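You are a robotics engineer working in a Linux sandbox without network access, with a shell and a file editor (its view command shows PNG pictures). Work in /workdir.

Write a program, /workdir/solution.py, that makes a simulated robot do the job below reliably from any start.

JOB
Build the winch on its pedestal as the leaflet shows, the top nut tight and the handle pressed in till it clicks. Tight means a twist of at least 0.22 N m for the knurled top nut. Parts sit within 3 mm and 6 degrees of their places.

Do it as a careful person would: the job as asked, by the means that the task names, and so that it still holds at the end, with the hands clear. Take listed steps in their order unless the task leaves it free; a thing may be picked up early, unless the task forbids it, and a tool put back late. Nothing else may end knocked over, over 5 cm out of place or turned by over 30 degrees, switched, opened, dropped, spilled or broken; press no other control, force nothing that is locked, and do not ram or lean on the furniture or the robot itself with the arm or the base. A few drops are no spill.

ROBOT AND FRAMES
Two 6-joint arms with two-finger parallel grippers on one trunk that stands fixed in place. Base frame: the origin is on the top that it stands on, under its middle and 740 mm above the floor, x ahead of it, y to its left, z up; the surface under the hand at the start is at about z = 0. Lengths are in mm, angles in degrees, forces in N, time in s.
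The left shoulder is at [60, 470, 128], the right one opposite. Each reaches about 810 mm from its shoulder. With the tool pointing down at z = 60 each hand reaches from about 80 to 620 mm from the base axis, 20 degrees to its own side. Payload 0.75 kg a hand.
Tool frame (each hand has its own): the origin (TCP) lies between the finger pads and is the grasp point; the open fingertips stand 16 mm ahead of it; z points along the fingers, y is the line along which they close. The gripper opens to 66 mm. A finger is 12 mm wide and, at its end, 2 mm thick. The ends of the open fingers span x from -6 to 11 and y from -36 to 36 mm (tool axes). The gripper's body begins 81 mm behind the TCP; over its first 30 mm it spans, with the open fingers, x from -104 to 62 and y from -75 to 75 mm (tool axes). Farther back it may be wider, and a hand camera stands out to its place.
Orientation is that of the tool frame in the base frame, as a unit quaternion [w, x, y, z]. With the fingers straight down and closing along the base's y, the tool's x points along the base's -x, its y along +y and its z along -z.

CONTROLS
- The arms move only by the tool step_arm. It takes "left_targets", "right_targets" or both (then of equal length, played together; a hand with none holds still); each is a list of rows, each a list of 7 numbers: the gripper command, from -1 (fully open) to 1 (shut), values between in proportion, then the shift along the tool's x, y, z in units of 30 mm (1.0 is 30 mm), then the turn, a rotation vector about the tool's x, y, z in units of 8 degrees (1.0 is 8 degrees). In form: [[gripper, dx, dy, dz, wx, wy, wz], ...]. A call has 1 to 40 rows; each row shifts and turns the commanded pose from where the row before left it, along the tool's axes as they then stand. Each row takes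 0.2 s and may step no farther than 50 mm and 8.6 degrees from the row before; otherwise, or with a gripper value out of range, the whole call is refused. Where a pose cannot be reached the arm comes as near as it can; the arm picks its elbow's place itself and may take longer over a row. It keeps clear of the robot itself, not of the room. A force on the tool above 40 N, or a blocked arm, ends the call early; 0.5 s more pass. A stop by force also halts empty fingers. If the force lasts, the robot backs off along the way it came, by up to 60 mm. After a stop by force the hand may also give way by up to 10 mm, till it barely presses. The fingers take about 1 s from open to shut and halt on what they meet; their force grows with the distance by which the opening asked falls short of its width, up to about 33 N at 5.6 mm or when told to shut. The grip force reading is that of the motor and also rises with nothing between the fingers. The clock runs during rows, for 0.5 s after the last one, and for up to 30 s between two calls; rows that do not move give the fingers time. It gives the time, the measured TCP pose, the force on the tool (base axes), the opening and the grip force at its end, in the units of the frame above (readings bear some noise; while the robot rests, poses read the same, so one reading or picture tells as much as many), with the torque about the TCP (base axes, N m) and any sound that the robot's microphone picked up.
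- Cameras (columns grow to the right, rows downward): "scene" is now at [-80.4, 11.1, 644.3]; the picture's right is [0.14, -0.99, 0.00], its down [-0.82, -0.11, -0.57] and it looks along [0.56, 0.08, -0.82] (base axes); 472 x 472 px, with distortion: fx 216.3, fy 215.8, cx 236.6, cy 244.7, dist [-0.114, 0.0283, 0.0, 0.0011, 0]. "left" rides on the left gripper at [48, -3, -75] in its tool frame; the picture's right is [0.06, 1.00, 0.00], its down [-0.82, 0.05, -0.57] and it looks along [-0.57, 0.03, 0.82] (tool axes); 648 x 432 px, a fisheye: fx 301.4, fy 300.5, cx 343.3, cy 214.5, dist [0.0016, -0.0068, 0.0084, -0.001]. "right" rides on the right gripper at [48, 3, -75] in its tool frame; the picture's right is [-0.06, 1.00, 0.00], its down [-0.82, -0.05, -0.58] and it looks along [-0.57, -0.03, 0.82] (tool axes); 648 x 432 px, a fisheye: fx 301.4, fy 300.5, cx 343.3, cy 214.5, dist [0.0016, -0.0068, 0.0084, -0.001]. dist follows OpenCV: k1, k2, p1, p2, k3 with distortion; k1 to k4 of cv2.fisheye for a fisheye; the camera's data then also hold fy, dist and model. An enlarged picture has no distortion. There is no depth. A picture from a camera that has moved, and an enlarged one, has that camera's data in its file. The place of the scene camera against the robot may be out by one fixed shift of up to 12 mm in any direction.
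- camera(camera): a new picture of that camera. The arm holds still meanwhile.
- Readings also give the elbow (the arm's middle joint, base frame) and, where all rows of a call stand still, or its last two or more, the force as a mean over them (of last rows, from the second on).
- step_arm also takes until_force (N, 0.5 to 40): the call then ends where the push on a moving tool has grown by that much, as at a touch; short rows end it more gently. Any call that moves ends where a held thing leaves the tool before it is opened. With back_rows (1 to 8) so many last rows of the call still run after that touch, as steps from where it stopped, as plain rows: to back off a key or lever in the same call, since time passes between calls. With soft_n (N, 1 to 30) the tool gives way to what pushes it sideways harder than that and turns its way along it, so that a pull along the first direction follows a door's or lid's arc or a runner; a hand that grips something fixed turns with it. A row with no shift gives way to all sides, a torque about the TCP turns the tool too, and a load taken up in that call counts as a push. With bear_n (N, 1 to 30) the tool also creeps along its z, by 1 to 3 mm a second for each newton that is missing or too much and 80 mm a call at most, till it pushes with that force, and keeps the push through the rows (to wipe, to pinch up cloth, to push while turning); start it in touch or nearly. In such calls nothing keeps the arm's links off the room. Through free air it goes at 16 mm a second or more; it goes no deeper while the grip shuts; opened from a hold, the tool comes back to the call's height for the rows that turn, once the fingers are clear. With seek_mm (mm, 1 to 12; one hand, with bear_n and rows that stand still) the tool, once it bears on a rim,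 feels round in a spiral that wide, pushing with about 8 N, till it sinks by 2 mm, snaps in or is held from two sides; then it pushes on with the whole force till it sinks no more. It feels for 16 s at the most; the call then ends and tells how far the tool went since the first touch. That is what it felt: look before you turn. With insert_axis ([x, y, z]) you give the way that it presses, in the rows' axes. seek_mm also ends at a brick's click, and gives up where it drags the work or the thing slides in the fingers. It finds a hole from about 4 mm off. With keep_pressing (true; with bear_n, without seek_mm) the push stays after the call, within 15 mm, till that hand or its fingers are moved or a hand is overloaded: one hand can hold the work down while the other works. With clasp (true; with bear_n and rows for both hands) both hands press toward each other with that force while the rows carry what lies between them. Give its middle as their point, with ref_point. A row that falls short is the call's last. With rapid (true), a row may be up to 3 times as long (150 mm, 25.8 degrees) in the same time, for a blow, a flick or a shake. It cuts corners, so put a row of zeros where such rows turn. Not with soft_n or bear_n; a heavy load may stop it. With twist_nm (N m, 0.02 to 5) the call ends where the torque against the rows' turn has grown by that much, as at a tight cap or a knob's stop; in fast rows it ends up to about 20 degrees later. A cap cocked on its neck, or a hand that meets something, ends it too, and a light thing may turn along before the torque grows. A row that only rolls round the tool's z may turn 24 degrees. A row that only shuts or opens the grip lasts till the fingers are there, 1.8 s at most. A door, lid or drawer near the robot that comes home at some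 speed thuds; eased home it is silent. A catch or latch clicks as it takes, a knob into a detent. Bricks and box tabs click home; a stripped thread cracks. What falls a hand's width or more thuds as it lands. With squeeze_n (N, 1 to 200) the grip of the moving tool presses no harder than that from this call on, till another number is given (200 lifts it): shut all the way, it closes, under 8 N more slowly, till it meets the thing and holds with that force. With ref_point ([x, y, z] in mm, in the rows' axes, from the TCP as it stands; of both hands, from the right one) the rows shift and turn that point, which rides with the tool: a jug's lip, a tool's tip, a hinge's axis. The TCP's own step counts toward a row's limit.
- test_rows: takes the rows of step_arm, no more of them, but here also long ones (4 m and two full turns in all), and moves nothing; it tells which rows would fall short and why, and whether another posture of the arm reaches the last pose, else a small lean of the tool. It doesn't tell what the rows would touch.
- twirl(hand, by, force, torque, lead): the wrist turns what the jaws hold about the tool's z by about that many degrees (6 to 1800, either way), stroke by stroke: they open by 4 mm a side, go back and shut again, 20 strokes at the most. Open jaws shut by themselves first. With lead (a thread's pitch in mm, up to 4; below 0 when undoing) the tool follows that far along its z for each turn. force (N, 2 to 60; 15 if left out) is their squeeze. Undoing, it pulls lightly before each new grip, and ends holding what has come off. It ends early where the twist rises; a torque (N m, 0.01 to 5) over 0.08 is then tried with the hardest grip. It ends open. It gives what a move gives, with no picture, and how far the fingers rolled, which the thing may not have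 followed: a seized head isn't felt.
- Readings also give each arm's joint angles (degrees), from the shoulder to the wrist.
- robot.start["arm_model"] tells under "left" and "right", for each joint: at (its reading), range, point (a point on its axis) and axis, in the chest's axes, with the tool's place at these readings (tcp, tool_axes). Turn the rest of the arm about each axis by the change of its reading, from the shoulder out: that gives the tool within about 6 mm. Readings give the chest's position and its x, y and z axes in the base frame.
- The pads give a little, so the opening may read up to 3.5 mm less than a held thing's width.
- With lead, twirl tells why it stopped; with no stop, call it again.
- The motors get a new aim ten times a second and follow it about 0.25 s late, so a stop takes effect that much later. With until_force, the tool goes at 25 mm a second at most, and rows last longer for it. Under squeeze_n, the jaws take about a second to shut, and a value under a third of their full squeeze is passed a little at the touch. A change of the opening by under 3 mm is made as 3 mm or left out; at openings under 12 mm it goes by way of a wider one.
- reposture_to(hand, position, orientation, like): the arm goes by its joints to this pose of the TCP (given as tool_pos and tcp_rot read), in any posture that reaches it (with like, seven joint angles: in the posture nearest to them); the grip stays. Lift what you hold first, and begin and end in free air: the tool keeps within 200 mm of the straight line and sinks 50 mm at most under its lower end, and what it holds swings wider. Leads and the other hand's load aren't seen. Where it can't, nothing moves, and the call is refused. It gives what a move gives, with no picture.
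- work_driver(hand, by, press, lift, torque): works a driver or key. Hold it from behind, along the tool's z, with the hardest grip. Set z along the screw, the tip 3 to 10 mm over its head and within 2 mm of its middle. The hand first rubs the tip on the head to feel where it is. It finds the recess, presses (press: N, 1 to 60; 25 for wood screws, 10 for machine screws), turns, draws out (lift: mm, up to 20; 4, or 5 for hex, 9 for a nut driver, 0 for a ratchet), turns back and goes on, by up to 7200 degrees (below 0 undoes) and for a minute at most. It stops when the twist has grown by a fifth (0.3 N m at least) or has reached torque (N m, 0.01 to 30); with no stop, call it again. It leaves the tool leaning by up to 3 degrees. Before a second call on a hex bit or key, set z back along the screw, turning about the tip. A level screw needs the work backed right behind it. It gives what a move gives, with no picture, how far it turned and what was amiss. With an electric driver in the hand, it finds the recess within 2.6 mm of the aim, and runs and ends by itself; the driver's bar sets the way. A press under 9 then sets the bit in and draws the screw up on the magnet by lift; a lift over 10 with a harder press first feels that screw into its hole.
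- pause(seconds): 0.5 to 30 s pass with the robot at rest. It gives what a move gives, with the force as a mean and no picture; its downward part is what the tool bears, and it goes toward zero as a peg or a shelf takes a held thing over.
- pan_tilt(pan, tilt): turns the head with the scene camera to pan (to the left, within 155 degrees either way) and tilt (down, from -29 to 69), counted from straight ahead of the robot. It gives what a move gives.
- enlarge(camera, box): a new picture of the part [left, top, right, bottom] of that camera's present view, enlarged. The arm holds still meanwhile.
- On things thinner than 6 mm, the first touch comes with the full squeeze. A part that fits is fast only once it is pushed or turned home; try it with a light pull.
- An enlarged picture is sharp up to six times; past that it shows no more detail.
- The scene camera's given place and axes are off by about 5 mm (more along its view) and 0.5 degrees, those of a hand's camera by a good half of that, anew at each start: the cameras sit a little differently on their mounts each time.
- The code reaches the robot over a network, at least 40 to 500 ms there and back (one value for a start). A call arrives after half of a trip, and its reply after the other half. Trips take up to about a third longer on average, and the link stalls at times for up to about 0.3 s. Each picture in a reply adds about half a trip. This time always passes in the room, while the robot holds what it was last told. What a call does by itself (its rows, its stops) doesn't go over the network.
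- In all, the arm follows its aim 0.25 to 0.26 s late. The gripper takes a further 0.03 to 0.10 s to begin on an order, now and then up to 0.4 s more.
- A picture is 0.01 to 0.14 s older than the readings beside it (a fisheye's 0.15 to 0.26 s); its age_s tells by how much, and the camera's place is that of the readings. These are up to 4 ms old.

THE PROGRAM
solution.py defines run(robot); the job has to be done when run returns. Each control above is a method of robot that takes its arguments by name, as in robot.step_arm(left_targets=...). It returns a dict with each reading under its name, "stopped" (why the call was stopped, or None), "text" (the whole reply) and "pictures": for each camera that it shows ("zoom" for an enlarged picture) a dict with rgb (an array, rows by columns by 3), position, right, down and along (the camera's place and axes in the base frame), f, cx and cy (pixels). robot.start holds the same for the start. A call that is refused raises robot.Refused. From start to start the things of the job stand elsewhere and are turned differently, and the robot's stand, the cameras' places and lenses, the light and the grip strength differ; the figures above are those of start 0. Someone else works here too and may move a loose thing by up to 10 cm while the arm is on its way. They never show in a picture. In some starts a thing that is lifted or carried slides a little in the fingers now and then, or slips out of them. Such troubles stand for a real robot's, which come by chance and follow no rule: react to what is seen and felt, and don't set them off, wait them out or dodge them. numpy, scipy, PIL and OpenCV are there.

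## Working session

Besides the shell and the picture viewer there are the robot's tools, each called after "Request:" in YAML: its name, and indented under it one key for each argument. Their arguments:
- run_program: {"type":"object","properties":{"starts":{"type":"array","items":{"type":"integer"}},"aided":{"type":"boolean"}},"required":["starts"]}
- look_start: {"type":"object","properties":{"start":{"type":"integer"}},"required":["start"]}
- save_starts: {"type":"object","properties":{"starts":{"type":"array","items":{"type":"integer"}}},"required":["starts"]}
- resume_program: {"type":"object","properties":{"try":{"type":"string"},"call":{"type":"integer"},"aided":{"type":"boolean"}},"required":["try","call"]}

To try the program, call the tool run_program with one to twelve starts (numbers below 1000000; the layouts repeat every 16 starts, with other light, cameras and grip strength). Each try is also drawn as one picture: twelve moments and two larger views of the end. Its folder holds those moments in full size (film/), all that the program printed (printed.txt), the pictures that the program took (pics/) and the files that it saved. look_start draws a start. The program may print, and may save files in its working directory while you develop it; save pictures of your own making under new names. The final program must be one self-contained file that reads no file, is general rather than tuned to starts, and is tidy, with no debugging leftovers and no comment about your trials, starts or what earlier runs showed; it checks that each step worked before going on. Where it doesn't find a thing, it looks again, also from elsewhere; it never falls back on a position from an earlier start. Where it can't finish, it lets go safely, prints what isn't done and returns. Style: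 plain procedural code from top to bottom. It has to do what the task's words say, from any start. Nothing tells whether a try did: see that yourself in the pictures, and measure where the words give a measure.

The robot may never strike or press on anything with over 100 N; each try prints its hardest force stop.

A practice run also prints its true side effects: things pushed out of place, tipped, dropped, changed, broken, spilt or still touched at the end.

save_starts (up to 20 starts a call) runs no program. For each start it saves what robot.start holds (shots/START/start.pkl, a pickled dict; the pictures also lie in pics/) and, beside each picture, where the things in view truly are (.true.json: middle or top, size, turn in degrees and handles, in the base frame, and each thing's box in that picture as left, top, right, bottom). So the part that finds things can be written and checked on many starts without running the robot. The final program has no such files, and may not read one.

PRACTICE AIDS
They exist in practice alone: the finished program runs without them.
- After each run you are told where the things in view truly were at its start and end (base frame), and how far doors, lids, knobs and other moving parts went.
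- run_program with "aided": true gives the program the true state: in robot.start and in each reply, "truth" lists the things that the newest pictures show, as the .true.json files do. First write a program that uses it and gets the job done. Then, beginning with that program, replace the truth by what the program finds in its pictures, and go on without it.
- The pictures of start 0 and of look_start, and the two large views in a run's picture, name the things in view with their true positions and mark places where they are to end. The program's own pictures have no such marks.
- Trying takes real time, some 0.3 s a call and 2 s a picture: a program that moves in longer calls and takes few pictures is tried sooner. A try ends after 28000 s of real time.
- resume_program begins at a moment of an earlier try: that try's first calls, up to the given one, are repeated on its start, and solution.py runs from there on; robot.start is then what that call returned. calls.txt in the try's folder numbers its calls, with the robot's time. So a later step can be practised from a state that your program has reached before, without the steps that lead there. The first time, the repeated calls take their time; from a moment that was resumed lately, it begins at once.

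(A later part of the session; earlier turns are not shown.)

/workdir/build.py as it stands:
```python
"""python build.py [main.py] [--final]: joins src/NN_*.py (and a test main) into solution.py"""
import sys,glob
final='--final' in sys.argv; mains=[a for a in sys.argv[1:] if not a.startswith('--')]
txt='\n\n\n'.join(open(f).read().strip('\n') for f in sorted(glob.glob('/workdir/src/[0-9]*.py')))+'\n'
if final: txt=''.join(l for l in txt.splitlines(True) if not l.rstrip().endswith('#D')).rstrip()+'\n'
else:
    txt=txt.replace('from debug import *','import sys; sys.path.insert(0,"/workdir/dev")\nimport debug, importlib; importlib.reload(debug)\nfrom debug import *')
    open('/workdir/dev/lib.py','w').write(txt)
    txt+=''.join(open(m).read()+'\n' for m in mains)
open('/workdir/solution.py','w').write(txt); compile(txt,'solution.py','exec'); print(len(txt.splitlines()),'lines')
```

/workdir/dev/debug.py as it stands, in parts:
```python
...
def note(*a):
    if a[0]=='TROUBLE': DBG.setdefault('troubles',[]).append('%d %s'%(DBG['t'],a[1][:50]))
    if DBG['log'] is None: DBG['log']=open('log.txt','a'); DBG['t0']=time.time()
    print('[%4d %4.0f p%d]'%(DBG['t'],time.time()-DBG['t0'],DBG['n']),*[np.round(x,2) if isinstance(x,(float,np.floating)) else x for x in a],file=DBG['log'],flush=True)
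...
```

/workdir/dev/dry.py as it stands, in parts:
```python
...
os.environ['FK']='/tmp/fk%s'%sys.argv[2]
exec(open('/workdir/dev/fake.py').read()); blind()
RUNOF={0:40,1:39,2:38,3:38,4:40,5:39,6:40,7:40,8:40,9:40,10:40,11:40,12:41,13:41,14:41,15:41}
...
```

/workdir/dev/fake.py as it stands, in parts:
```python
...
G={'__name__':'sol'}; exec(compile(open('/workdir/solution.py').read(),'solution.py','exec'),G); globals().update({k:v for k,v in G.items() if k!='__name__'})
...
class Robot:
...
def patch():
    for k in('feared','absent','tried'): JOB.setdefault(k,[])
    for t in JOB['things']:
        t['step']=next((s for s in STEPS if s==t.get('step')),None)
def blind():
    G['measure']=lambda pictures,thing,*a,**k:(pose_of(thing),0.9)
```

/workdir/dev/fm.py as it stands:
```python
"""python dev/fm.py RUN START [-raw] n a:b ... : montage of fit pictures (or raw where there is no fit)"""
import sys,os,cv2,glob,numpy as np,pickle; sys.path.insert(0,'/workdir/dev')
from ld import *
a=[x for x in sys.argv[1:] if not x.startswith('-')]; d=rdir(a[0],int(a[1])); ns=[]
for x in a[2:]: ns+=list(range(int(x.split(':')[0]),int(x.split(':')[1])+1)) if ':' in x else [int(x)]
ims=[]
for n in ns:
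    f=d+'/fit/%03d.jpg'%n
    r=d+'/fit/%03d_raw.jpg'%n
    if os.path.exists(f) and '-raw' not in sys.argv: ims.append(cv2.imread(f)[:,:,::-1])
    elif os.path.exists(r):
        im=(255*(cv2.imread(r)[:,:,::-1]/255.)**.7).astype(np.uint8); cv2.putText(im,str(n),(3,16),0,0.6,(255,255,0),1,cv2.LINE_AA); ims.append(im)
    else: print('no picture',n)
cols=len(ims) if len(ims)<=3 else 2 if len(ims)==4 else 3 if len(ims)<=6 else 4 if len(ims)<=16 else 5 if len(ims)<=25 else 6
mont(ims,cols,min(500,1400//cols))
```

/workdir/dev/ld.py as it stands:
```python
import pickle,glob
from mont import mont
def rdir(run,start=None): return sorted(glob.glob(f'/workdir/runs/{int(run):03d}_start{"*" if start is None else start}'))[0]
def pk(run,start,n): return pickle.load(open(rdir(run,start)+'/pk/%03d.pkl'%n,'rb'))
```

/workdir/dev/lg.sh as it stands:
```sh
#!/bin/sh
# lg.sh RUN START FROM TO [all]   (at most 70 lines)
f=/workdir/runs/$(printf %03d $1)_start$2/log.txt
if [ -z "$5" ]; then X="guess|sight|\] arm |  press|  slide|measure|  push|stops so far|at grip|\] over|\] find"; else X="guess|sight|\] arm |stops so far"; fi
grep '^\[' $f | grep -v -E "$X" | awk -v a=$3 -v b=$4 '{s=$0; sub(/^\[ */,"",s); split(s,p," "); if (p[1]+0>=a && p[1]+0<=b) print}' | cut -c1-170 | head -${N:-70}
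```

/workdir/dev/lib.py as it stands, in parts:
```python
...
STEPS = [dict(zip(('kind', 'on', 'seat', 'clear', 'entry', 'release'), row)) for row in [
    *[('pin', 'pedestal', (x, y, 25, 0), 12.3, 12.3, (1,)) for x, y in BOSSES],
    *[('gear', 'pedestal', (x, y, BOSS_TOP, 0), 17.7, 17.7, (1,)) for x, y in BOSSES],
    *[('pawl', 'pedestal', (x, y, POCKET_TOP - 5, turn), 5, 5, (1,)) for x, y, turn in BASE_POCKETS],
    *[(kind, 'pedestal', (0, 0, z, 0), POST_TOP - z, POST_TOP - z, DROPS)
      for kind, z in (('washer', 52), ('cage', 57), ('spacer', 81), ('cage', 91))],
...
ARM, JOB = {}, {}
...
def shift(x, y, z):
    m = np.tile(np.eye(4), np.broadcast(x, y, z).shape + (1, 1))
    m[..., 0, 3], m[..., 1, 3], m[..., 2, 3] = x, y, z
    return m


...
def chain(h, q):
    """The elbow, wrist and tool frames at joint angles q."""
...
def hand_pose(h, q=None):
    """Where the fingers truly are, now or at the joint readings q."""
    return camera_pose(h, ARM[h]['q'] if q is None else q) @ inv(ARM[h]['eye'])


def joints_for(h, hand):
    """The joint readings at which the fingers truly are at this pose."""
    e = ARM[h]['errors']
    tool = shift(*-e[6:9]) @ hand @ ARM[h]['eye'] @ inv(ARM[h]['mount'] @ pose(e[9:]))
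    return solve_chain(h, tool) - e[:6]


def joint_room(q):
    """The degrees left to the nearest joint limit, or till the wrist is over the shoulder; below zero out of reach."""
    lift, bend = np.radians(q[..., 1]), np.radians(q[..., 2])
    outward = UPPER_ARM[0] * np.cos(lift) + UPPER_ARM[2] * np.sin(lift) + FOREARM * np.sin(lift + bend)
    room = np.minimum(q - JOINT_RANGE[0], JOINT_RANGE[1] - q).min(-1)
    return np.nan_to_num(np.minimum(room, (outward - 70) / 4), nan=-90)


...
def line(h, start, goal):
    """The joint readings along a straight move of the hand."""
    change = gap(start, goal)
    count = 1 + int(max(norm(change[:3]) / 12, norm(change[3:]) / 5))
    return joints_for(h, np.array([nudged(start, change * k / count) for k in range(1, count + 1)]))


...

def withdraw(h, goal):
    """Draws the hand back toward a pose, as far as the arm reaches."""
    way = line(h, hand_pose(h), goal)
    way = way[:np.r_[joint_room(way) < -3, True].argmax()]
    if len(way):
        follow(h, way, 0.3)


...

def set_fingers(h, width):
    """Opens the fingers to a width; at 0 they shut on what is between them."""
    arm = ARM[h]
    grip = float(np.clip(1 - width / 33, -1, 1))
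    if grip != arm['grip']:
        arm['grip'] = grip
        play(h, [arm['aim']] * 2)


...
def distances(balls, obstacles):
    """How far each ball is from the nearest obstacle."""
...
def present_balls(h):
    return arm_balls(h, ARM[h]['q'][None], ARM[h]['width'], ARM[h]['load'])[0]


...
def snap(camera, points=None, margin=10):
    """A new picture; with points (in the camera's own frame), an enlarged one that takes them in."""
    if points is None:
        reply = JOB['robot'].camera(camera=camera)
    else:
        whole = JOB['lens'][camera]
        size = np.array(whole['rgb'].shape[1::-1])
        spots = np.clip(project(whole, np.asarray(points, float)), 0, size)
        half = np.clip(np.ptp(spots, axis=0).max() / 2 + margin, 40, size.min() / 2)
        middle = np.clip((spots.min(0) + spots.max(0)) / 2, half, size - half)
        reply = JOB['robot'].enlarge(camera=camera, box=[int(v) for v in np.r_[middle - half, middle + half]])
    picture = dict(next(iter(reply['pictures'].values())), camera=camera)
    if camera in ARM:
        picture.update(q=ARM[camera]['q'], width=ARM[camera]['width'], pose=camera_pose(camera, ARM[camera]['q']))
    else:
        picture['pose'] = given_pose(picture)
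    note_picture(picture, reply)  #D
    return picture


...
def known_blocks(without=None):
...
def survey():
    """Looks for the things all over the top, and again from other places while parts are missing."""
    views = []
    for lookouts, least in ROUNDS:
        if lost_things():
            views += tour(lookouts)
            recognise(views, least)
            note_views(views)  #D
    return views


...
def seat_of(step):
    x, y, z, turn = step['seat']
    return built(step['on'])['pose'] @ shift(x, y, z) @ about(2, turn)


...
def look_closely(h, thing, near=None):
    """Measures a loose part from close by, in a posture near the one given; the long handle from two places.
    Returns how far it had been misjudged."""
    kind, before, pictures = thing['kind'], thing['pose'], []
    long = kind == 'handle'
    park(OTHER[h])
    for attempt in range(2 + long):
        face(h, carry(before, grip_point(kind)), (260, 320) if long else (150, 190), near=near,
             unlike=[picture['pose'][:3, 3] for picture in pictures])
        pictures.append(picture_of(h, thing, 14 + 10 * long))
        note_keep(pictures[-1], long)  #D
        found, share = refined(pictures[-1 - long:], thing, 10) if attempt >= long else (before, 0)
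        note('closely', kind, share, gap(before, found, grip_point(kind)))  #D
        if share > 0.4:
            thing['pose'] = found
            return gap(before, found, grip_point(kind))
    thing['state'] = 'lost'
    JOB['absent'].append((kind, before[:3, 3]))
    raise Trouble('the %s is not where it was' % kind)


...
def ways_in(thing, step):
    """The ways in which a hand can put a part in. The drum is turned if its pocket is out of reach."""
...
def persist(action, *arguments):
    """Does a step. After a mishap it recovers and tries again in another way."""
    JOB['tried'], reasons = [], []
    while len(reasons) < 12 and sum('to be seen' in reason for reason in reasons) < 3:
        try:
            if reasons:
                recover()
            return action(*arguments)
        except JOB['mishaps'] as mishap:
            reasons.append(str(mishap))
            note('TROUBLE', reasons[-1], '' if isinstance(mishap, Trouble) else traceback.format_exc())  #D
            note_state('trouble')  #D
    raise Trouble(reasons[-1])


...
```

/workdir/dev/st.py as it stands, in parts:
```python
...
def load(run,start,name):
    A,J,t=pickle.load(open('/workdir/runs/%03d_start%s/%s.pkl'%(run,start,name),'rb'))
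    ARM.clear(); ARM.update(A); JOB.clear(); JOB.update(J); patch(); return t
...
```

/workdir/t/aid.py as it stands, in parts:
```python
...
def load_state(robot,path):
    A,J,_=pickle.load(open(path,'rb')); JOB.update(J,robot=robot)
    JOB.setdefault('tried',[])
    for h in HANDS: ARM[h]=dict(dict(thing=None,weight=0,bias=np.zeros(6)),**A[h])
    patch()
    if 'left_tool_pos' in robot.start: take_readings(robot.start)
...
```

```bash
cd /workdir; cat > /tmp/w1.py <<'E'
import os,sys,time,traceback
os.environ['FK']='/tmp/fkw'
exec(open('/workdir/dev/fake.py').read()); blind()
A,J,_=pickle.load(open('/workdir/runs/048_start53/step12.pkl','rb'))
ARM.clear(); ARM.update(A); JOB.clear(); JOB.update(J); JOB['tried']=[]; patch(); JOB['mishaps']=(Trouble,)
JOB['robot']=R=Robot(5,A); DBG['troubles']=[]; DBG['log']=sys.stdout; DBG['t0']=t0=time.time(); DBG['draw']=False
for f in('note_state','note_picture','note_keep','note_views'): G[f]=lambda *a:None
G['grasp0']=G.get('grasp0',G['grasp']); G['grasp']=lambda h,t,p:(G['set_fingers'](h,p['opening']),setattr(R,'want',p['width']),G['grasp0'](h,t,p),setattr(R,'want',1.5))
w0=G['withdraw']
def w(h,goal):
    way=line(h,hand_pose(h),goal); print('withdraw',ARM[h]['q'],joint_room(way)); w0(h,goal)
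G['withdraw']=w
ways_in(things:= [t for t in JOB['things'] if t['kind']=='pawl' and t['state']=='loose'][0],STEPS[12])
E
OMP_NUM_THREADS=1 python /tmp/w1.py
```

```text
[   0    0 p0] PLAN drum [376.16   6.16  27.  ] right lean -80 score 19.1 {'angle': 30.0} 
[  17    1 p0] at grip 1 [-0.33 -0.47  0.02 -0.08  0.08 -0.79]
[  18    1 p0] gripped drum 54.5 0 [-0.5  -0.42  0.04 -0.08  0.08 -0.79]
[  21    1 p0] stroke drum 30.0 30.0 None [0 0 0] [0, 0, 0]
withdraw [  38.17   38.59   93.32   92.74   63.15 -131.53] [30.21 30.98 31.71 32.4 ]
[  31    1 p0] inspect drum True [0. 0. 0. 0. 0. 0.]
[  31    1 p0] PLAN drum [376.16   6.16  27.  ] right lean -80 score 20.8 {'angle': 19.997441017976556} 
[  43    2 p0] at grip 1 [-0.06 -0.11  0.01 -0.01  0.1   0.35]
[  44    2 p0] gripped drum 54.5 0 [-0.03 -0.18  0.03 -0.01  0.1   0.35]
[  46    2 p0] stroke drum 20.0 20.0 None [0 0 0] [0, 0, 0]
withdraw [  68.24   28.41  114.09 -141.78   44.04  154.19] [ 8.73  9.32  9.99 10.74]
[  56    2 p0] inspect drum True [0. 0. 0. 0. 0. 0.]
```

```bash
cd /workdir; cat > t/m_w.py <<'E'
def run(robot):
    load_state(robot,'/workdir/runs/048_start53/step12.pkl')
    h='right'
    print({k:v for k,v in robot.start.items() if k.startswith('right') or k=='text'})
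    print(ARM[h]['q'],joint_room(ARM[h]['q']))
    way=line(h,hand_pose(h),hand_pose(h)@shift(0,0,-45)); print(way,joint_room(way))
E
python build.py t/aid.py t/m_w.py
```

```text
2761 lines
```

Request:
resume_program:
  try: "048_start53"
  call: 712
  aided: true

```text
start 53: the program ran to its end; ended at 1318 s after 0 calls; force stops 0; side effects: none; picture: runs/049_start53/film.png
truly, at the start (base frame, mm): gear pin middle [669.0, -297.0, 15.0], turned 116.0 degrees; gear middle [409.0, -248.0, 6.0], turned -153.0 degrees; gear pin middle [413.0, -167.0, 15.0], turned -117.0 degrees; gear middle [525.0, -53.0, 6.0], turned 93.0 degrees; pawl middle [442.0, -138.0, 7.0], turned -68.0 degrees; pawl middle [479.0, -66.0, 7.0], turned -30.0 degrees; pawl middle [289.0, -141.0, 7.0], turned 142.0 degrees; pawl middle [262.0, -347.0, 7.0], turned -31.0 degrees; drum washer middle [495.0, -304.0, 15.0], turned -90.0 degrees; roller cage middle [154.0, -73.0, 12.0], turned 33.0 degrees; roller cage middle [261.0, -246.0, 12.0], turned -55.0 degrees; spacer middle [574.0, -278.0, 5.0], turned 154.0 degrees; drum middle [363.0, 189.0, 50.0], turned -174.0 degrees; deep jaw middle [129.0, 153.0, 17.0], turned -141.0 degrees; stripper ring middle [333.0, 460.0, 5.0], turned 173.0 degrees; flat jaw middle [182.0, 288.0, 8.0], turned 70.0 degrees
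truly, at the end (base frame, mm): gear pin middle [381.0, -35.0, 40.0], turned 147.0 degrees; gear middle [379.0, 35.0, 43.0], turned 46.0 degrees; pawl middle [351.0, -22.0, 40.0], turned -39.0 degrees; pawl middle [363.0, -20.0, 128.0], turned -43.0 degrees; spacer middle [380.0, 0.0, 86.0], turned 177.0 degrees; drum middle [380.0, 0.0, 76.0], turned 137.0 degrees; deep jaw middle [129.0, 153.0, 17.0], turned -141.0 degrees; stripper ring middle [333.0, 460.0, 5.0], turned 173.0 degrees; flat jaw middle [182.0, 288.0, 8.0], turned 70.0 degrees; feeder arm middle [387.0, -381.0, 5.0], turned -85.0 degrees; spindle middle [495.0, -145.0, 65.0], turned -90.0 degrees; knurled top nut middle [321.0, 329.0, 6.0], turned 79.0 degrees; lock-in handle middle [375.0, 73.0, 61.0], turned -180.0 degrees; leaflet middle [687.0, 2.0, 133.0], turned -86.0 degrees
{'text': "time_s: 1318.2\nleft_tool_pos: [247.7, 453.3, 300.2]\nleft_tcp_rot: [0.067, 0.047, 0.997, -0.003]\nleft_force: [-0.8, 0.3, -0.3]\nleft_mean force: [0.28, -0.1, 0.01]\nleft_moment: [0.03, -0.03, -0.04]\nleft_grip_width: 25.8\nleft_finger_force: 0.1\nleft_joint angles: [5.1, -35.2, 0.0, 107.5, 0.0, 100.0, -0.3]\nleft_elbow: [-64.0, 480.9, 407.8]\nright_tool_pos: [346.6, 8.0, 76.0]\nright_tcp_rot: [0.563, -0.345, 0.711, 0.243]\nright_force: [-0.2, -0.3, 0.2]\nright_mean force: [-0.12, 0.13, 0.43]\nright_moment: [-0.02, 0.05, -0.01]\nright_grip_width: 66.0\nright_finger_force: 0.0\nright_joint angles: [64.2, 27.3, 0.0, 116.4, -157.5, 40.9, 163.9]\nright_elbow: [143.1, -299.1, 367.0]\nright joints allow a turn about the tool's z of: [10.0, -340.0]\nchest position: [0.1, -0.1, 128.0]\nchest axes: [[1.0, 0.0, 0.0], [0.0, 1.0, 0.0], [0.0, 0.0, 1.0]]\nhead pan, tilt: [0.1, 58.1]", 'right_tool_pos': [346.6, 8.0, 76.0], 'right_tcp_rot':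 [0.563, -0.345, 0.711, 0.243], 'right_force': [-0.2, -0.3, 0.2], 'right_mean force': [-0.12, 0.13, 0.43], 'right_moment': [-0.02, 0.05, -0.01], 'right_grip_width': 66.0, 'right_finger_force': 0.0, 'right_joint angles': [64.2, 27.3, 0.0, 116.4, -157.5, 40.9, 163.9], 'right_elbow': [143.1, -299.1, 367.0], "right joints allow a turn about the tool's z of": [10.0, -340.0]}
[  64.21   27.17  116.54 -157.59   41.06  163.99] -7.594990897445939
[[  64.76   25.65  119.03 -157.27   42.07  164.17]
 [  65.35   24.13  121.46 -156.89   43.05  164.31]
 [  65.98   22.62  123.85 -156.45   43.99  164.42]
 [  66.64   21.12  126.2  -155.94   44.9   164.49]] [-7.27 -6.89 -6.45 -5.94]
```

```bash
cd /workdir; python build.py >/dev/null; dev/lg.sh 48 53 545 790 all | cut -c1-200
```

```text
[ 554  421 p107] measure pawl [-0.35  0.12 -0.94  0.03 -0.62  0.04] 0.89 53 check_hold
[ 558  422 p107]   slide [ 0.48  2.02  0.58  0.28 -0.09 -0.14] [-0.3, 0.5, -0.6]
[ 560  422 p107]   press [ 0.53  1.26 -0.17  0.05  0.02 -0.15] [-0.12 -0.45  0.91] [-0.7  2.1  3.2]
[ 563  423 p107] PLAN pawl [190.53  26.26   0.  ] left lean 30 score 24.5 {'seat_spin': 0.0, 'release': 1.0} 
[ 578  428 p108] measure pawl [0.71 1.84 0.26 0.   0.   0.44] 0.83 82 refined
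[ 578  428 p108] closely pawl 0.83 [0.71 1.84 0.26 0.   0.   0.44]
[ 582  429 p109] measure pawl [-0.05  0.1  -0.49 -0.   -0.   -0.07] 0.93 82 refined
[ 583  430 p109] TEXT left hand out of reach, approached as far as the arm can: row 2 (row 2: the arm would meet the robot's body; short by 12.0 mm and 0.0 degrees)
[ 584  430 p109] TEXT left hand out of reach, approached as far as the arm can: row 1 (row 1: the arm would meet the robot's body; short by 9.0 mm and 1.0 degrees)
[ 585  430 p109] TEXT left hand out of reach, approached as far as the arm can: row 1 (row 1: the arm would meet the robot's body; short by 20.0 mm and 1.0 degrees)
[ 585  430 p109] TEXT left hand out of reach, approached as far as the arm can: row 1 (row 1: the arm would meet the robot's body; short by 8.0 mm and 0.0 degrees)
[ 585  430 p109] at grip 0 [-0.6   0.4  24.04 -0.29 -0.22  0.58]
[ 587  431 p109] TROUBLE the fingers do not get round the pawl 
[ 587  431 p109] STATE trouble587 t=587.30
[ 595  433 p109] PLAN pawl [191.19  28.2   -0.22] left lean 30 score 18.3 {'seat_spin': 0.0, 'release': 1.0} 
[ 603  436 p110] measure pawl [ 0.28  0.05  0.22 -0.   -0.   -0.03] 0.74 82 refined
[ 603  436 p110] closely pawl 0.74 [ 0.28  0.05  0.22 -0.   -0.   -0.03]
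[ 607  437 p111] measure pawl [-0.51 -0.28 -0.22 -0.   -0.    0.08] 0.93 82 refined
[ 609  438 p111] TEXT left hand out of reach, approached as far as the arm can: row 5 (row 5: the arm would meet the robot's body; short by 5.0 mm and 1.0 degrees)
[ 611  438 p111] TEXT left hand out of reach, approached as far as the arm can: row 1 (row 1: the arm would meet the robot's body; short by 16.0 mm and 1.0 degrees)
[ 612  438 p111] TEXT left hand out of reach, approached as far as the arm can: row 1 (row 1: the arm would meet the robot's body; short by 9.0 mm and 1.0 degrees)
[ 612  438 p111] at grip 0 [ 1.41  0.23 11.66  0.14 -0.22  0.25]
[ 612  439 p111] TEXT left hand out of reach, approached as far as the arm can: row 1 (row 1: the arm would meet the robot's body; short by 9.0 mm and 1.0 degrees)
[ 612  439 p111] TROUBLE the fingers do not get round the pawl 
[ 612  439 p111] STATE trouble612 t=612.90
[ 620  441 p111] PLAN pawl [190.96  27.97  -0.22] left lean 30 score 12.3 {'seat_spin': 0.0, 'release': 1.0} 
[ 629  443 p112] measure pawl [ 0.51  0.2   0.16 -0.   -0.   -0.07] 0.76 82 refined
[ 629  443 p112] closely pawl 0.76 [ 0.51  0.2   0.16 -0.   -0.   -0.07]
[ 633  445 p113] measure pawl [-0.16  0.02  0.04 -0.   -0.    0.14] 0.94 82 refined
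[ 634  445 p113] TEXT left hand out of reach, approached as far as the arm can: row 2 (row 2: the arm would meet the robot's body; short by 10.0 mm and 0.0 degrees)
[ 635  445 p113] TEXT left hand out of reach, approached as far as the arm can: row 2 (row 2: the arm would meet the robot's body; short by 4.0 mm and 0.0 degrees)
[ 638  446 p113] TEXT left hand out of reach, approached as far as the arm can: row 1 (row 1: the arm would meet the robot's body; short by 3.0 mm and 0.0 degrees)
[ 638  446 p113] at grip 1 [ 0.94 -1.27 -1.09  0.51 -0.34  0.47]
[ 640  447 p113] gripped pawl 15.8 32.8 [ 0.81 -0.35 -1.66  0.7  -0.23  0.64]
[ 640  447 p113] TEXT left hand out of reach, approached as far as the arm can: row 1 (row 1: the arm would meet the robot's body; short by 10.0 mm and 1.0 degrees)
[ 656  456 p114] measure pawl [-0.06  0.05 -0.9   0.08  0.02 -0.01] 0.96 56 check_hold
[ 656  457 p115] measure pedestal [-0.71 -0.04  0.27  0.02  0.01 -0.  ] 0.53 77 <genexpr>
[ 656  457 p115] measure pedestal [-0.71 -0.05  0.24  0.01  0.01 -0.01] 0.58 81 <genexpr>
[ 669  461 p115] over 7 [-0.08 -0.13 -0.61  0.22 -0.06 -0.15]
[ 670  462 p115]   press [-0.16  0.27  0.3   0.52  0.48 -0.05] [-0.22  0.81  0.17] [ 1.6 -0.8 -0.9]
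[ 670  462 p115] in at attempt 0
[ 673  464 p116] measure pawl [-0.88 -0.06  1.88 -0.    0.   -0.17] 0.85 82 refined
[ 673  464 p116] inspect pawl True [-0.88 -0.06  1.88 -0.    0.   -0.17]
[ 673  464 p116] STATE step05 t=673.70
[ 673  464 p116] PLAN pawl [ 440.1  -130.77    0.16] right lean 30 score 21.5 {'seat_spin': 0.0, 'release': 1.0} 
[ 686  467 p117] measure pawl [ -2.04   4.2    0.12   0.     0.   -17.45] 0.05 82 refined
[ 686  467 p117] closely pawl 0.05 [ -2.04   4.2    0.12   0.     0.   -17.45]
[ 689  469 p118] measure pawl [  10.12    1.23    0.3     0.      0.   -108.34] 0.09 82 refined
[ 689  469 p118] closely pawl 0.09 [  10.12    1.23    0.3     0.      0.   -108.34]
[ 689  469 p118] TROUBLE the pawl is not where it was 
[ 689  469 p118] STATE trouble689 t=689.30
[ 713  502 p132] measure pawl [ 0.11 -0.15 -0.04  1.8   1.29 -0.  ] 0.62 164 any_pose
[ 713  502 p132] measure pawl [-0.21 -0.03 -0.37  0.   -0.    0.2 ] 0.6 164 <genexpr>
[ 713  502 p132] measure pawl [-0.21 -0.03 -0.37  0.   -0.    0.16] 0.6 164 <genexpr>
[ 713  502 p132] pin down pawl [ 398. -102.    7.] [ 396.09 -105.33    7.  ] lean 0.0 share 0.62
[ 713  502 p132] PLAN pawl [ 396.09 -105.33    0.  ] right lean 30 score 20.9 {'seat_spin': 0.0, 'release': 1.0} 
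[ 734  507 p133] measure pawl [ 0.46 -0.26  0.84  0.   -0.    0.12] 0.83 82 refined
[ 734  507 p133] closely pawl 0.83 [ 0.46 -0.26  0.84  0.   -0.    0.12]
[ 737  508 p134] measure pawl [ 0.05 -0.43 -0.55 -0.   -0.    0.02] 0.84 82 refined
[ 744  510 p134] at grip 2 [-0.14 -0.64  0.77 -0.12 -0.24 -0.18]
[ 746  510 p134] gripped pawl 15.8 33.5 [-0.43 -0.63  0.73 -0.32 -0.17  0.18]
[ 751  513 p135] measure pawl [ 0.41  0.49 -0.23 -0.14  0.06  0.14] 0.91 55 check_hold
[ 751  514 p136] measure pedestal [ 1.31  0.39  0.19  0.03  0.03 -0.  ] 0.74 62 <genexpr>
[ 751  514 p136] measure pedestal [-0.07  0.   -0.25  0.   -0.02 -0.01] 0.2 79 <genexpr>
[ 761  517 p136] over 6 [ 0.19  0.17  0.16 -0.11  0.22 -0.05]
[ 763  517 p136]   press [ 0.37 -2.12  3.54 -0.72  0.49 -0.21] [-1.12  1.75 -0.05] [ 0.2  0.1 -0.3]
[ 764  518 p136]   press [ 0.84 -0.27 -0.75 -0.48  0.42 -0.16] [-2.23  2.04  0.36] [ 1.   1.  -0.7]
[ 764  518 p136] in at attempt 0
[ 767  520 p137] measure pawl [ 2.22  0.2   0.49  0.    0.   -0.42] 0.9 82 refined
[ 767  520 p137] inspect pawl True [ 2.22  0.2   0.49  0.    0.   -0.42]
```

```bash
cd /workdir; N=100 dev/lg.sh 48 55 2380 2960 | cut -c1-200
```

```text
[2383 1160 p252] inspect nut True [ 0.85  1.41  0.44 -0.    0.   -0.  ]
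[2383 1160 p252] STATE step18 t=2383.80
[2383 1160 p252] PLAN spindle [440.89  11.91   3.88] left lean -40 score 32.0 {'seat_spin': 165.0, 'release': 1.0} 
[2390 1163 p253] closely spindle 0.47 [ 2.53  4.34  0.11 -0.    0.   -0.  ]
[2415 1170 p254] gripped spindle 24.1 33.3 [-0.65  0.21  0.32  0.39  0.21  0.23]
[2461 1192 p257] in at attempt 0
[2481 1202 p258] inspect spindle True [ 1.14  0.84  0.95 -0.    0.   -0.  ]
[2481 1202 p258] STATE step19 t=2481.60
[2481 1212 p258] PLAN handle [498.2  416.98  12.82] left lean -90 score 94.7 {} [230.51 -90.51]
[2506 1218 p259] closely handle 0 [ 0.  0.  0.  0. -0. -0.]
[2509 1222 p260] closely handle 0.61 [-3.82  0.12 -9.73  3.55  1.62 -1.56]
[2527 1227 p261] gripped handle 29.8 32.8 [-0.94 -0.03  1.48  0.1   0.65  0.03]
[2533 1231 p261] TROUBLE the handle slipped out 
[2533 1231 p261] STATE trouble2533 t=2533.50
[2556 1255 p273] PLAN handle [501.27 404.44  32.3 ] left lean 100 score 97.1 {} [318. -25.]
[2577 1259 p274] closely handle 0 [ 0.  0.  0. -0. -0. -0.]
[2581 1263 p275] closely handle 0.15 [ 19.89   1.32   4.43 -17.73 -13.63  17.3 ]
[2587 1268 p276] closely handle 0.3 [ -8.15 -14.04  10.89   0.91  22.04   2.73]
[2587 1268 p276] TROUBLE the handle is not where it was 
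[2587 1268 p276] STATE trouble2587 t=2587.20
[2607 1291 p288] PLAN handle [502.97 404.3   28.37] left lean 100 score 95.3 {} [318. -25.]
[2624 1294 p289] closely handle 0 [ 0.  0.  0. -0. -0. -0.]
[2627 1298 p290] closely handle 0.65 [ 1.47  1.23 -4.59 -5.56  4.21 -2.5 ]
[2646 1303 p291] gripped handle 12.5 33.2 [-0.64  0.06 -0.23 -0.38  0.09  0.24]
[2679 1323 p292] PLAN handle [318.05 -24.88  16.  ] right lean 90 score 48.6 {'seat_spin': -45.0, 'release': 2.0} 
[2695 1328 p293] closely handle 0 [0. 0. 0. 0. 0. 0.]
[2699 1337 p294] closely handle 0.6 [-3.77  1.27 -1.88  2.69  0.54 -0.01]
[2731 1345 p295] gripped handle 12.5 32.8 [-0.04  0.2  -0.19  0.46 -0.46  0.07]
[2808 1378 p298] TEXT heard: snap
[2812 1380 p298] in at attempt 0
[2823 1384 p299] inspect handle True [-0.45 -0.3  -0.64  0.38 -0.58 -1.49]
[2823 1385 p299] PLAN handle [326.5 159.  192. ] left lean -90 score 31.8 {'angle': 46.48553626432317} 
[2850 1392 p300] gripped handle 2.0 33.2 [-0.32 -0.08 -0.25  0.01  0.16 -0.22]
[2854 1393 p300] TROUBLE the fingers did not shut well on the handle 
[2854 1393 p300] STATE trouble2854 t=2854.80
[2861 1395 p300] TEXT heard: pop, thud
[2861 1395 p300] PLAN handle [326.5 159.  192. ] left lean 90 score 31.7 {'angle': 46.48553626432317} 
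[2893 1404 p301] gripped handle 0.0 25.7 [ 0.15  0.11 -0.35  0.43  0.42  0.03]
[2896 1405 p301] TROUBLE the fingers did not shut well on the handle 
[2896 1405 p301] STATE trouble2896 t=2896.90
[2907 1408 p301] PLAN handle [326.5 159.  192. ] left lean 20 score 30.8 {'angle': 46.48553626432317} 
[2930 1414 p302] gripped handle 0.0 26.6 [ 0.82 -0.32 -0.13 -0.12 -0.26  0.2 ]
[2934 1415 p302] TROUBLE the fingers did not shut well on the handle 
[2934 1415 p302] STATE trouble2934 t=2934.30
[2938 1416 p302] PLAN handle [326.5 159.  192. ] left lean -30 score 30.7 {'angle': 46.48553626432317} 
```

```bash
cd /workdir; dev/lg.sh 48 55 2808 2900 all | cut -c1-200; python dev/fm.py 48 55 296:302 >/dev/null
```

```text
[2808 1378 p298] TEXT heard: snap
[2808 1378 p298]   push 48 [ 0.8  -0.91  0.42] [-3.3  3.7 30.3] [-1.1  0.9 -5.6] [ 0.24 -0.99 -1.74]
[2812 1380 p298] in at attempt 0
[2823 1384 p299] measure handle [-3.09  1.87 -2.17  0.38 -0.58 -1.49] 0.66 377 refined
[2823 1384 p299] inspect handle True [-0.45 -0.3  -0.64  0.38 -0.58 -1.49]
[2823 1385 p299] PLAN handle [326.5 159.  192. ] left lean -90 score 31.8 {'angle': 46.48553626432317} 
[2838 1389 p300] measure handle [ 50.04 -28.79  -1.73   0.5    0.    25.03] 0.45 146 refined
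[2849 1391 p300] at grip 2 [-0.3  -0.18 -0.47  0.    0.17  0.01]
[2850 1392 p300] gripped handle 2.0 33.2 [-0.32 -0.08 -0.25  0.01  0.16 -0.22]
[2854 1393 p300] TROUBLE the fingers did not shut well on the handle 
[2854 1393 p300] STATE trouble2854 t=2854.80
[2861 1395 p300] TEXT heard: pop, thud
[2861 1395 p300] PLAN handle [326.5 159.  192. ] left lean 90 score 31.7 {'angle': 46.48553626432317} 
[2873 1400 p301] measure handle [ 27.   -27.1   -2.76   0.21   0.09  16.55] 0.31 340 refined
[2891 1403 p301] at grip 7 [-0.2  -0.2  -0.38  0.38  0.31 -0.08]
[2893 1404 p301] gripped handle 0.0 25.7 [ 0.15  0.11 -0.35  0.43  0.42  0.03]
[2896 1405 p301] TROUBLE the fingers did not shut well on the handle 
[2896 1405 p301] STATE trouble2896 t=2896.90
```

View /workdir/v/a.png

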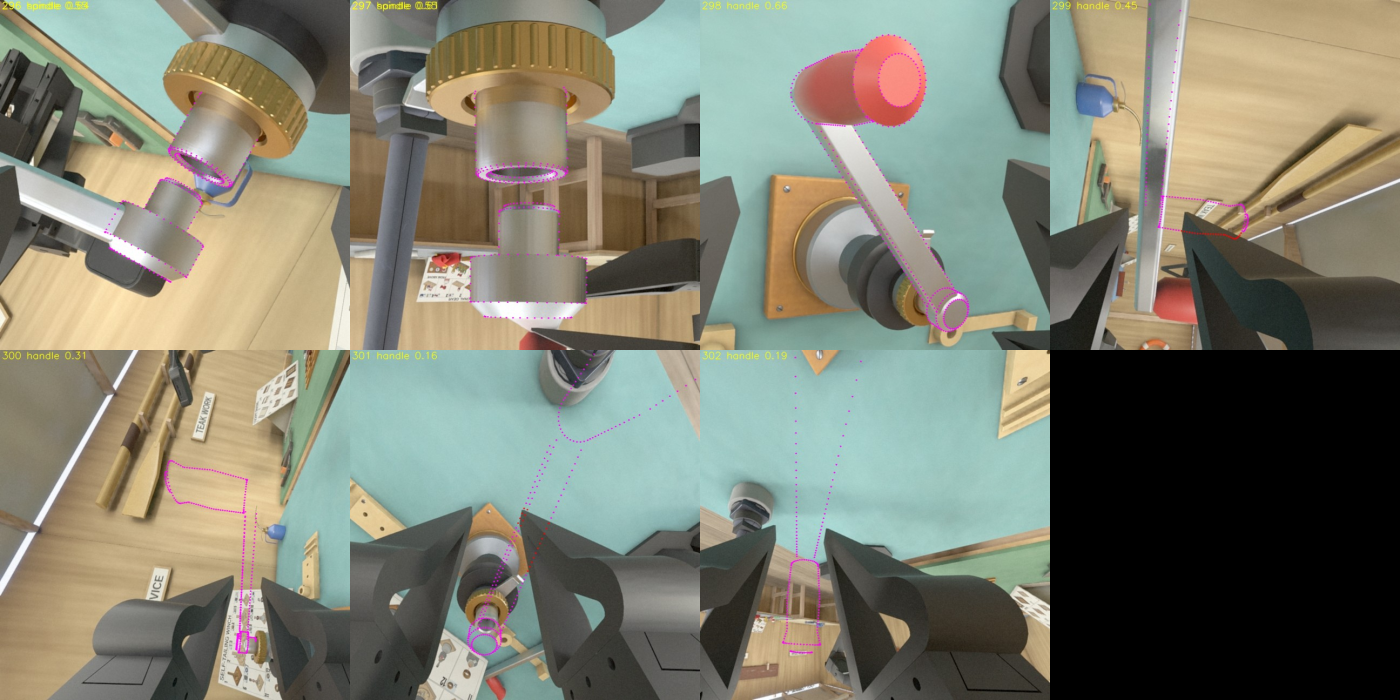

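```bash
cd /workdir; N=60 dev/lg.sh 48 54 960 1250 | cut -c1-200; grep -c . runs/048_start54/log.txt;  grep -E "STATE|TROUBLE" runs/048_start54/log.txt | tr '\n' ';' | cut -c1-1500
```

```text
[ 965  573 p130] gripped cage 40.9 32.9 [-0.1  -0.15  0.55 -0.05  0.02  0.11]
[ 983  580 p132] in at attempt 0
[1002  588 p133] inspect cage True [ 0.5  -0.71 -0.84  0.    0.    0.  ]
[1002  588 p133] STATE step10 t=1002.00
[1002  594 p133] PLAN drum [303.66 264.82   0.5 ] left lean -80 score 33.6 {'seat_spin': 180.0, 'release': 1.0} 
[1020  599 p134] closely drum 0.66 [-0.7   0.33 -0.44  0.    0.    0.64]
[1027  601 p135] TROUBLE the drum is not under the hand 
[1027  601 p135] STATE trouble1027 t=1027.00
[1055  641 p149] pin down drum [290. 274.  45.] [302.55 265.1   45.  ] lean 0.0 share 0.73
[1055  641 p149] PLAN drum [302.55 265.1    0.  ] left lean -80 score 33.2 {'seat_spin': 0.0, 'release': 1.0} 
[1076  646 p150] closely drum 0.62 [ 0.97 -0.09  0.68  0.    0.   -0.46]
[1095  651 p151] gripped drum 56.6 33.0 [ 0.22 -0.13  0.92 -0.26 -0.11  0.78]
[1171  695 p154] in at attempt 0
2609
[ 244  283 p80] STATE step00 t=244.80;[ 312  308 p85] STATE step01 t=312.30;[ 371  335 p90] STATE step02 t=371.70;[ 468  376 p95] STATE step03 t=468.70;[ 535  403 p100] STATE step04 t=535.40;[ 652  450 p108] STATE step05 t=652.00;[ 708  471 p113] STATE step06 t=708.10;[ 796  507 p118] STATE step07 t=796.10;[ 873  538 p123] STATE step08 t=873.10;[ 941  565 p128] STATE step09 t=941.60;[1002  588 p133] STATE step10 t=1002.00;[1027  601 p135] TROUBLE the drum is not under the hand ;[1027  601 p135] STATE trouble1027 t=1027.00;[3870 3258 p155] STATE step11 t=3870.60;[3941 3284 p160] STATE step12 t=3941.10;[4081 3333 p167] TROUBLE the left arm was stopped on its way: out of reach ;[4081 3333 p167] STATE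 trouble4081 t=4081.40;[4177 3374 p173] STATE step13 t=4177.50;[4289 3422 p180] STATE step14 t=4289.80;[4361 3456 p185] STATE step15 t=4361.60;[4410 3478 p190] STATE step16 t=4410.60;[4477 3506 p195] STATE step17 t=4477.50;[4832 3642 p211] STATE step18 t=4832.00;[4921 3679 p217] STATE step19 t=4921.00;
```

```bash
cd /workdir; python - <<'E'
exec(open('/workdir/dev/st.py').read())
lib.note=lambda *a:None
for name in ('trouble587','trouble612'):
    load(48,53,name)
    h='left'; print(ARM[h]['q'],ARM[h]['errors'][6:9],ARM['right']['errors'][6:9],hand_pose(h).round(2))
    el,wr,tool=chain(h,ARM[h]['q']); print('elbow',el[:3,3],'wrist',wr[:3,3],'tool',tool[:3,3])
    B=present_balls(h); kb=known_blocks()[-4:]
    for b in kb: d=distances(B,[b]); print(np.round(b),d.min(),B[d.argmin()])
    print('other',ARM['right']['q'])
E
grep -l "robot's body" runs/04[0-8]_*/log.txt
```

```text
[ 85.96  26.62  94.12 -32.25  61.44 -79.18] [-3.01  6.29 -2.81] [ 8.59  0.14 -1.19] [[  0.87   0.     0.5  182.05]
 [  0.    -1.    -0.    27.57]
 [  0.5    0.01  -0.87  44.76]
 [  0.     0.     0.     1.  ]]
elbow [ 73.26 282.41 369.32] wrist [ 91.45  25.21 215.96] tool [185.4  25.6  39.4]
[ 57. 476.   0.   0.   0. 112. 200.] 29.577956015343915 [187.88  44.01  29.58   0.  ]
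[  69. -470.    0.    0.    0.  112.  200.] 29.577956015343915 [187.88  44.01  29.58   0.  ]
[-42.   3.   0.   0.   0.  65. 700.] 12.686487755807335 [35.45  5.51 90.47  0.  ]
[ 3.  3.  0.  0.  0. 58. 40.] 29.577956015343915 [187.88  44.01  29.58   0.  ]
other [  4.83 -34.95 107.69  -0.32 100.15   0.16]
[ 85.73  28.    94.24 -32.69  60.75 -78.15] [-3.01  6.29 -2.81] [ 8.59  0.14 -1.19] [[  0.86   0.01   0.5  184.25]
 [  0.01  -1.     0.01  28.17]
 [  0.5   -0.    -0.86  33.6 ]
 [  0.     0.     0.     1.  ]]
elbow [ 74.42 276.71 364.71] wrist [ 93.3   23.69 204.65] tool [187.6  26.4  28.3]
[ 57. 476.   0.   0.   0. 112. 200.] 18.477670476226702 [190.34  11.78  18.48   0.  ]
[  69. -470.    0.    0.    0.  112.  200.] 18.477670476226702 [190.34  11.78  18.48   0.  ]
[-42.   3.   0.   0.   0.  65. 700.] 14.559446181108228 [ 71.01  26.38 228.02  36.  ]
[ 3.  3.  0.  0.  0. 58. 40.] 18.477670476226702 [190.34  11.78  18.48   0.  ]
other [  4.98 -35.03 107.73  -0.46 100.09   0.28]
runs/040_start6/log.txt
runs/040_start9/log.txt
runs/043_start22/log.txt
runs/047_start38/log.txt
runs/048_start50/log.txt
runs/048_start53/log.txt
```

```bash
cd /workdir; dev/lg.sh 48 54 1165 1215 all | cut -c1-150 | head -30; dev/lg.sh 48 54 3850 3875 all | cut -c1-150 | tail -12;  dev/lg.sh 48 54 4030 4090 | cut -c1-220 | tail -12; dev/lg.sh 48 50 1200 1255 | cut -c1-200
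```

```text
[1168  693 p154] over 12 [ 0.76 -0.17 -1.36  0.02  0.85 -0.25]
[1170  694 p154]   press [ 0.45 -0.21  2.97 -0.16  0.65  0.05] [-0.05  0.51 -0.95] [-1.7  1.2 -4.6]
[1171  695 p154]   press [ 0.41  0.06 -0.52 -0.4   0.7   0.2 ] [ 0.04  0.23 -0.55] [-2.2  2.  -4.3]
[1171  695 p154] in at attempt 0
[1174  697 p154]   slide [-1.15 -0.62 -1.1   0.11 -0.07 -0.08] [-2.5, -1.3, -4.4]
[1176  699 p154]   slide [-1.97 -0.88  7.53  0.07 -0.83 -0.14] [-5.3, 5.9, 0.6]
[1177  700 p154]   press [-1.83 -0.63  7.32 -0.03 -0.68 -0.06] [ 1.84  0.55 -2.39] [-6.3  5.7  2.7]
[1179  701 p154]   press [-0.92 -0.13  2.19 -0.44  0.74  0.01] [ 2.31  0.76 -0.79] [-5.3  6.4 -0.8]
[1181  702 p154]   press [-1.09 -1.2  -6.48  0.13  1.14 -0.16] [3.44 1.39 3.31] [-4.   3.3 -4.1]
[1183  704 p154]   slide [-2.15 -1.14  3.95  0.3  -0.34 -0.15] [-4.6, 5.6, 3.6]
[1185  706 p154]   slide [-2.15 -0.73  3.96  0.01 -0.54 -0.1 ] [-6.7, 9.4, 5.1]
[1186  707 p154]   slide [-2.15 -0.67  3.96 -0.08 -0.56 -0.17] [-8.7, 6.9, 7.9]
[1188  709 p154]   slide [-2.16 -0.59  3.96 -0.06 -0.56 -0.01] [-8.2, 5.9, 7.9]
[1190  710 p154]   slide [-2.17 -0.54  4.06 -0.15 -0.57 -0.08] [-7.1, 5.9, 8.6]
[1192  712 p154]   press [-1.88 -0.19  4.01 -0.52 -0.21  0.12] [ 1.8   0.66 -6.59] [-6.3  6.3 10.1]
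[1193  713 p154]   press [-2.   -0.84  3.57 -0.12 -0.64  0.08] [ 2.47  1.84 -5.21] [-9.3  6.   9.9]
[1195  715 p154]   press [-1.69 -0.57  3.62 -0.35 -0.27  0.09] [ 2.66  1.51 -8.16] [-8.2  8.1 13. ]
[1197  716 p154]   press [-1.88 -0.86  3.46 -0.12 -0.57  0.23] [ 2.38  2.1  -5.27] [-6.5  5.6  9.8]
[1198  717 p154]   slide [-1.73 -0.54  3.54 -0.34 -0.43 -0.06] [-6.4, 3.3, 7.6]
[1200  719 p154]   slide [-1.75 -0.5   3.54 -0.41 -0.44  0.03] [-6.6, 3.9, 7.9]
[1202  720 p154]   slide [-1.8  -0.54  3.56 -0.29 -0.59  0.09] [-6.1, 2.3, 7.7]
[1203  722 p154]   slide [-1.8  -0.54  3.56 -0.29 -0.59  0.09] [-6.1, 4.2, 8.0]
[1205  723 p154]   slide [-1.76 -0.66  3.55 -0.31 -0.51  0.1 ] [-5.3, 3.0, 7.3]
[1207  725 p154]   slide [-1.78 -0.68  3.46 -0.22 -0.58  0.01] [-4.8, 0.2, 7.2]
[1208  726 p154]   slide [-1.78 -0.69  3.56 -0.22 -0.58  0.01] [-4.2, 2.0, 7.9]
[1210  728 p154]   slide [-1.75 -0.69  3.55 -0.24 -0.5   0.01] [-5.7, 2.7, 7.9]
[1211  729 p154]   slide [-1.76 -0.71  3.55 -0.22 -0.5   0.17] [-5.7, 3.9, 7.5]
[1213  731 p154]   slide [-1.75 -0.69  3.55 -0.24 -0.5   0.01] [-5.7, 0.7, 8.5]
[1215  733 p154]   slide [-1.74 -0.73  3.55 -0.17 -0.49 -0.07] [-5.1, 0.5, 7.5]
[3850 3246 p154]   slide [ 0.13 -1.23  3.01  0.44 -0.07  0.15] [-8.8, 8.8, 8.9]
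[3852 3247 p154]   slide [ 0.13 -1.23  3.01  0.44 -0.07  0.15] [-9.5, 8.3, 8.8]
[3853 3249 p154]   slide [ 0.25 -1.2   2.99  0.35  0.    0.24] [-10.2, 7.9, 8.2]
[3855 3250 p154]   press [ 0.11 -1.2   5.02  0.43 -0.15 -0.01] [-0.18  0.98 -2.26] [-9.5  5.7 10.4]
[3857 3252 p154]   press [ 0.18 -0.69  5.03 -0.02 -0.22 -0.5 ] [-0.36  1.54 -7.68] [-8.4  5.7 12.2]
[3858 3253 p154]   press [ 0.06 -0.85  5.03  0.08 -0.29 -0.44] [-0.39  1.82 -6.02] [-8.8  6.5 11.1]
[3860 3254 p154]   press [ 0.34 -0.76  5.01  0.04 -0.04 -0.43] [-0.43  1.66 -8.51] [-7.2  6.  10.8]
[3870 3258 p155] measure drum [ 1.3  -0.37  0.32  0.    0.    4.23] 0.75 332 refined
[3870 3258 p155] inspect drum True [ 1.3  -0.37  0.32  0.    0.    4.23]
[3870 3258 p155] STATE step11 t=3870.60
[3870 3259 p155] PLAN pawl [ 312.34 -161.91    0.04] right lean 35 score 27.5 {'seat_spin': 0.0, 'release': 1.0} 
[4031 3316 p165] PLAN pawl [ 214.98 -125.07    0.  ] left lean 30 score 25.5 {'seat_spin': 0.0, 'release': 1.0} 
[4045 3321 p166] closely pawl 0.82 [ 1.84 -1.75  1.5  -0.   -0.   -0.3 ]
[4067 3326 p167] gripped pawl 15.9 32.9 [ 0.68  1.14  0.25  0.55 -0.31  0.37]
[4081 3333 p167] TEXT left hand out of reach, approached as far as the arm can: row 4 (row 4: the arm is stretched; short by 7.0 mm and 3.0 degrees)
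[4081 3333 p167] TROUBLE the left arm was stopped on its way: out of reach 
[4081 3333 p167] STATE trouble4081 t=4081.40
[1217  694 p151] gripped pawl 15.9 30.6 [-0.71 -0.14 -0.35 -0.17  0.25  0.17]
[1236  701 p152] PLAN pawl [189.75   0.27   0.  ] right lean 30 score 25.0 {'seat_spin': 0.0, 'release': 1.0} 
[1241  703 p153] closely pawl 0.87 [-0.25 -0.2  -0.07  0.   -0.   -0.13]
[1246  704 p154] TEXT right hand out of reach, approached as far as the arm can: row 1 (row 1: the arm would meet the robot's body; short by 5.0 mm and 0.0 degrees)
[1247  705 p154] TEXT right hand out of reach, approached as far as the arm can: row 1 (row 1: the arm would meet the robot's body; short by 9.0 mm and 1.0 degrees)
[1248  705 p154] TEXT right hand out of reach, approached as far as the arm can: row 1 (row 1: the arm would meet the robot's body; short by 16.0 mm and 1.0 degrees)
[1249  705 p154] TEXT right hand out of reach, approached as far as the arm can: row 1 (row 1: the arm would meet the robot's body; short by 10.0 mm and 1.0 degrees)
[1250  705 p154] TROUBLE the fingers do not get round the pawl 
[1250  705 p154] STATE trouble1250 t=1250.90
```

```bash
cd /workdir; grep -h "out of reach" runs/04[0-8]_*/log.txt | grep -v "robot's body" | cut -c1-200 | tail -20; python - <<'E'
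exec(open('/workdir/dev/st.py').read())
lib.note=lambda *a:None
load(48,54,'trouble4081'); h='left'; print(ARM[h]['q'],ARM[h]['aim'],hand_pose(h)[:3,3])
p=ARM[h]['plan']; seat=seat_of(STEPS[12]); print(joints_for(h,shift(0,0,19)@seat@inv(ARM[h]['holds'])))
load(48,50,'trouble1250'); h='right'; print(ARM[h]['q'],ARM[h]['errors'][:9],ARM['left']['errors'][6:9])
B=present_balls(h)
for b in known_blocks()[-2:]: d=distances(B,[b]); print(np.round(b),d.min(),B[d.argmin()])
E
python - <<'E'
import pickle
s=pickle.load(open('/workdir/shots/0/start.pkl','rb')); print([j['range'] for j in s['arm_model']['left']['joints']] if 'joints' in s['arm_model']['left'] else s['arm_model']['left'])
E
```

```text
[ 364  399 p101] TEXT right hand out of reach, approached as far as the arm can: row 2 (row 2: the arm is stretched; short by 3.0 mm and 0.0 degrees)
[ 364  399 p101] TROUBLE the right arm was stopped on its way: out of reach
[2669 1932 p379] TEXT right hand out of reach, approached as far as the arm can: row 27 (row 27: the arm is stretched; short by 10.0 mm and 3.0 degrees)
[2669 1932 p379] TROUBLE the right arm was stopped on its way: out of reach
[4081 3333 p167] TEXT left hand out of reach, approached as far as the arm can: row 4 (row 4: the arm is stretched; short by 7.0 mm and 3.0 degrees)
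[4081 3333 p167] TROUBLE the left arm was stopped on its way: out of reach 
[ 37.45  32.15  15.16  19.42 106.84  31.92] [ 37.45  30.88  14.76  19.53 106.61  31.92] [422.25 100.29 387.78]
[ 44.    40.08  46.63  24.33 105.05  68.2 ]
[ 86.78  31.19  86.95 -35.14  64.99 -80.42] [-0.54  0.12 -0.17  1.87  0.14  2.82 -5.05 -0.69  0.78] [-10.13   1.39  -2.93]
[-53.   0.   0.   0.   0.  65. 700.] 23.53612064491464 [191.96  12.8   23.54   0.  ]
[-8.  0.  0.  0.  0. 58. 40.] 23.53612064491464 [191.96  12.8   23.54   0.  ]
{'at': [59.77, 10.99, 0.0, 62.83, 0.04, 107.46, 59.49], 'range': [[-175.0, 175.0], [-104.0, 70.0], [0.0, 0.0], [2.0, 178.0], [-175.0, 175.0], [-105.0, 126.0], [-175.0, 175.0]], 'point': [[60.0, 470.0, -48.0], [60.0, 470.0, 0.0], [60.0, 470.0, 0.0], [118.2, 370.1, 283.2], [214.9, 204.1, 338.9], [263.3, 121.2, 366.8], [262.0, 123.2, 262.1]], 'axis': [[0.0, 0.0, -1.0], [0.864, 0.5035, 0.0], [0.0, 0.0, 0.0], [0.864, 0.5035, 0.0], [-0.4835, 0.8298, -0.2787], [0.8641, 0.5033, -0.0006], [0.0118, -0.019, 0.9998]], 'slides': [False, False, False, False, False, False, False], 'tcp': [261.0, 125.0, 167.1], 'tool_axes': [[-0.9999, 0.0041, 0.011], [0.0043, 0.9998, 0.019], [-0.011, 0.019, -0.9998]]}
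```

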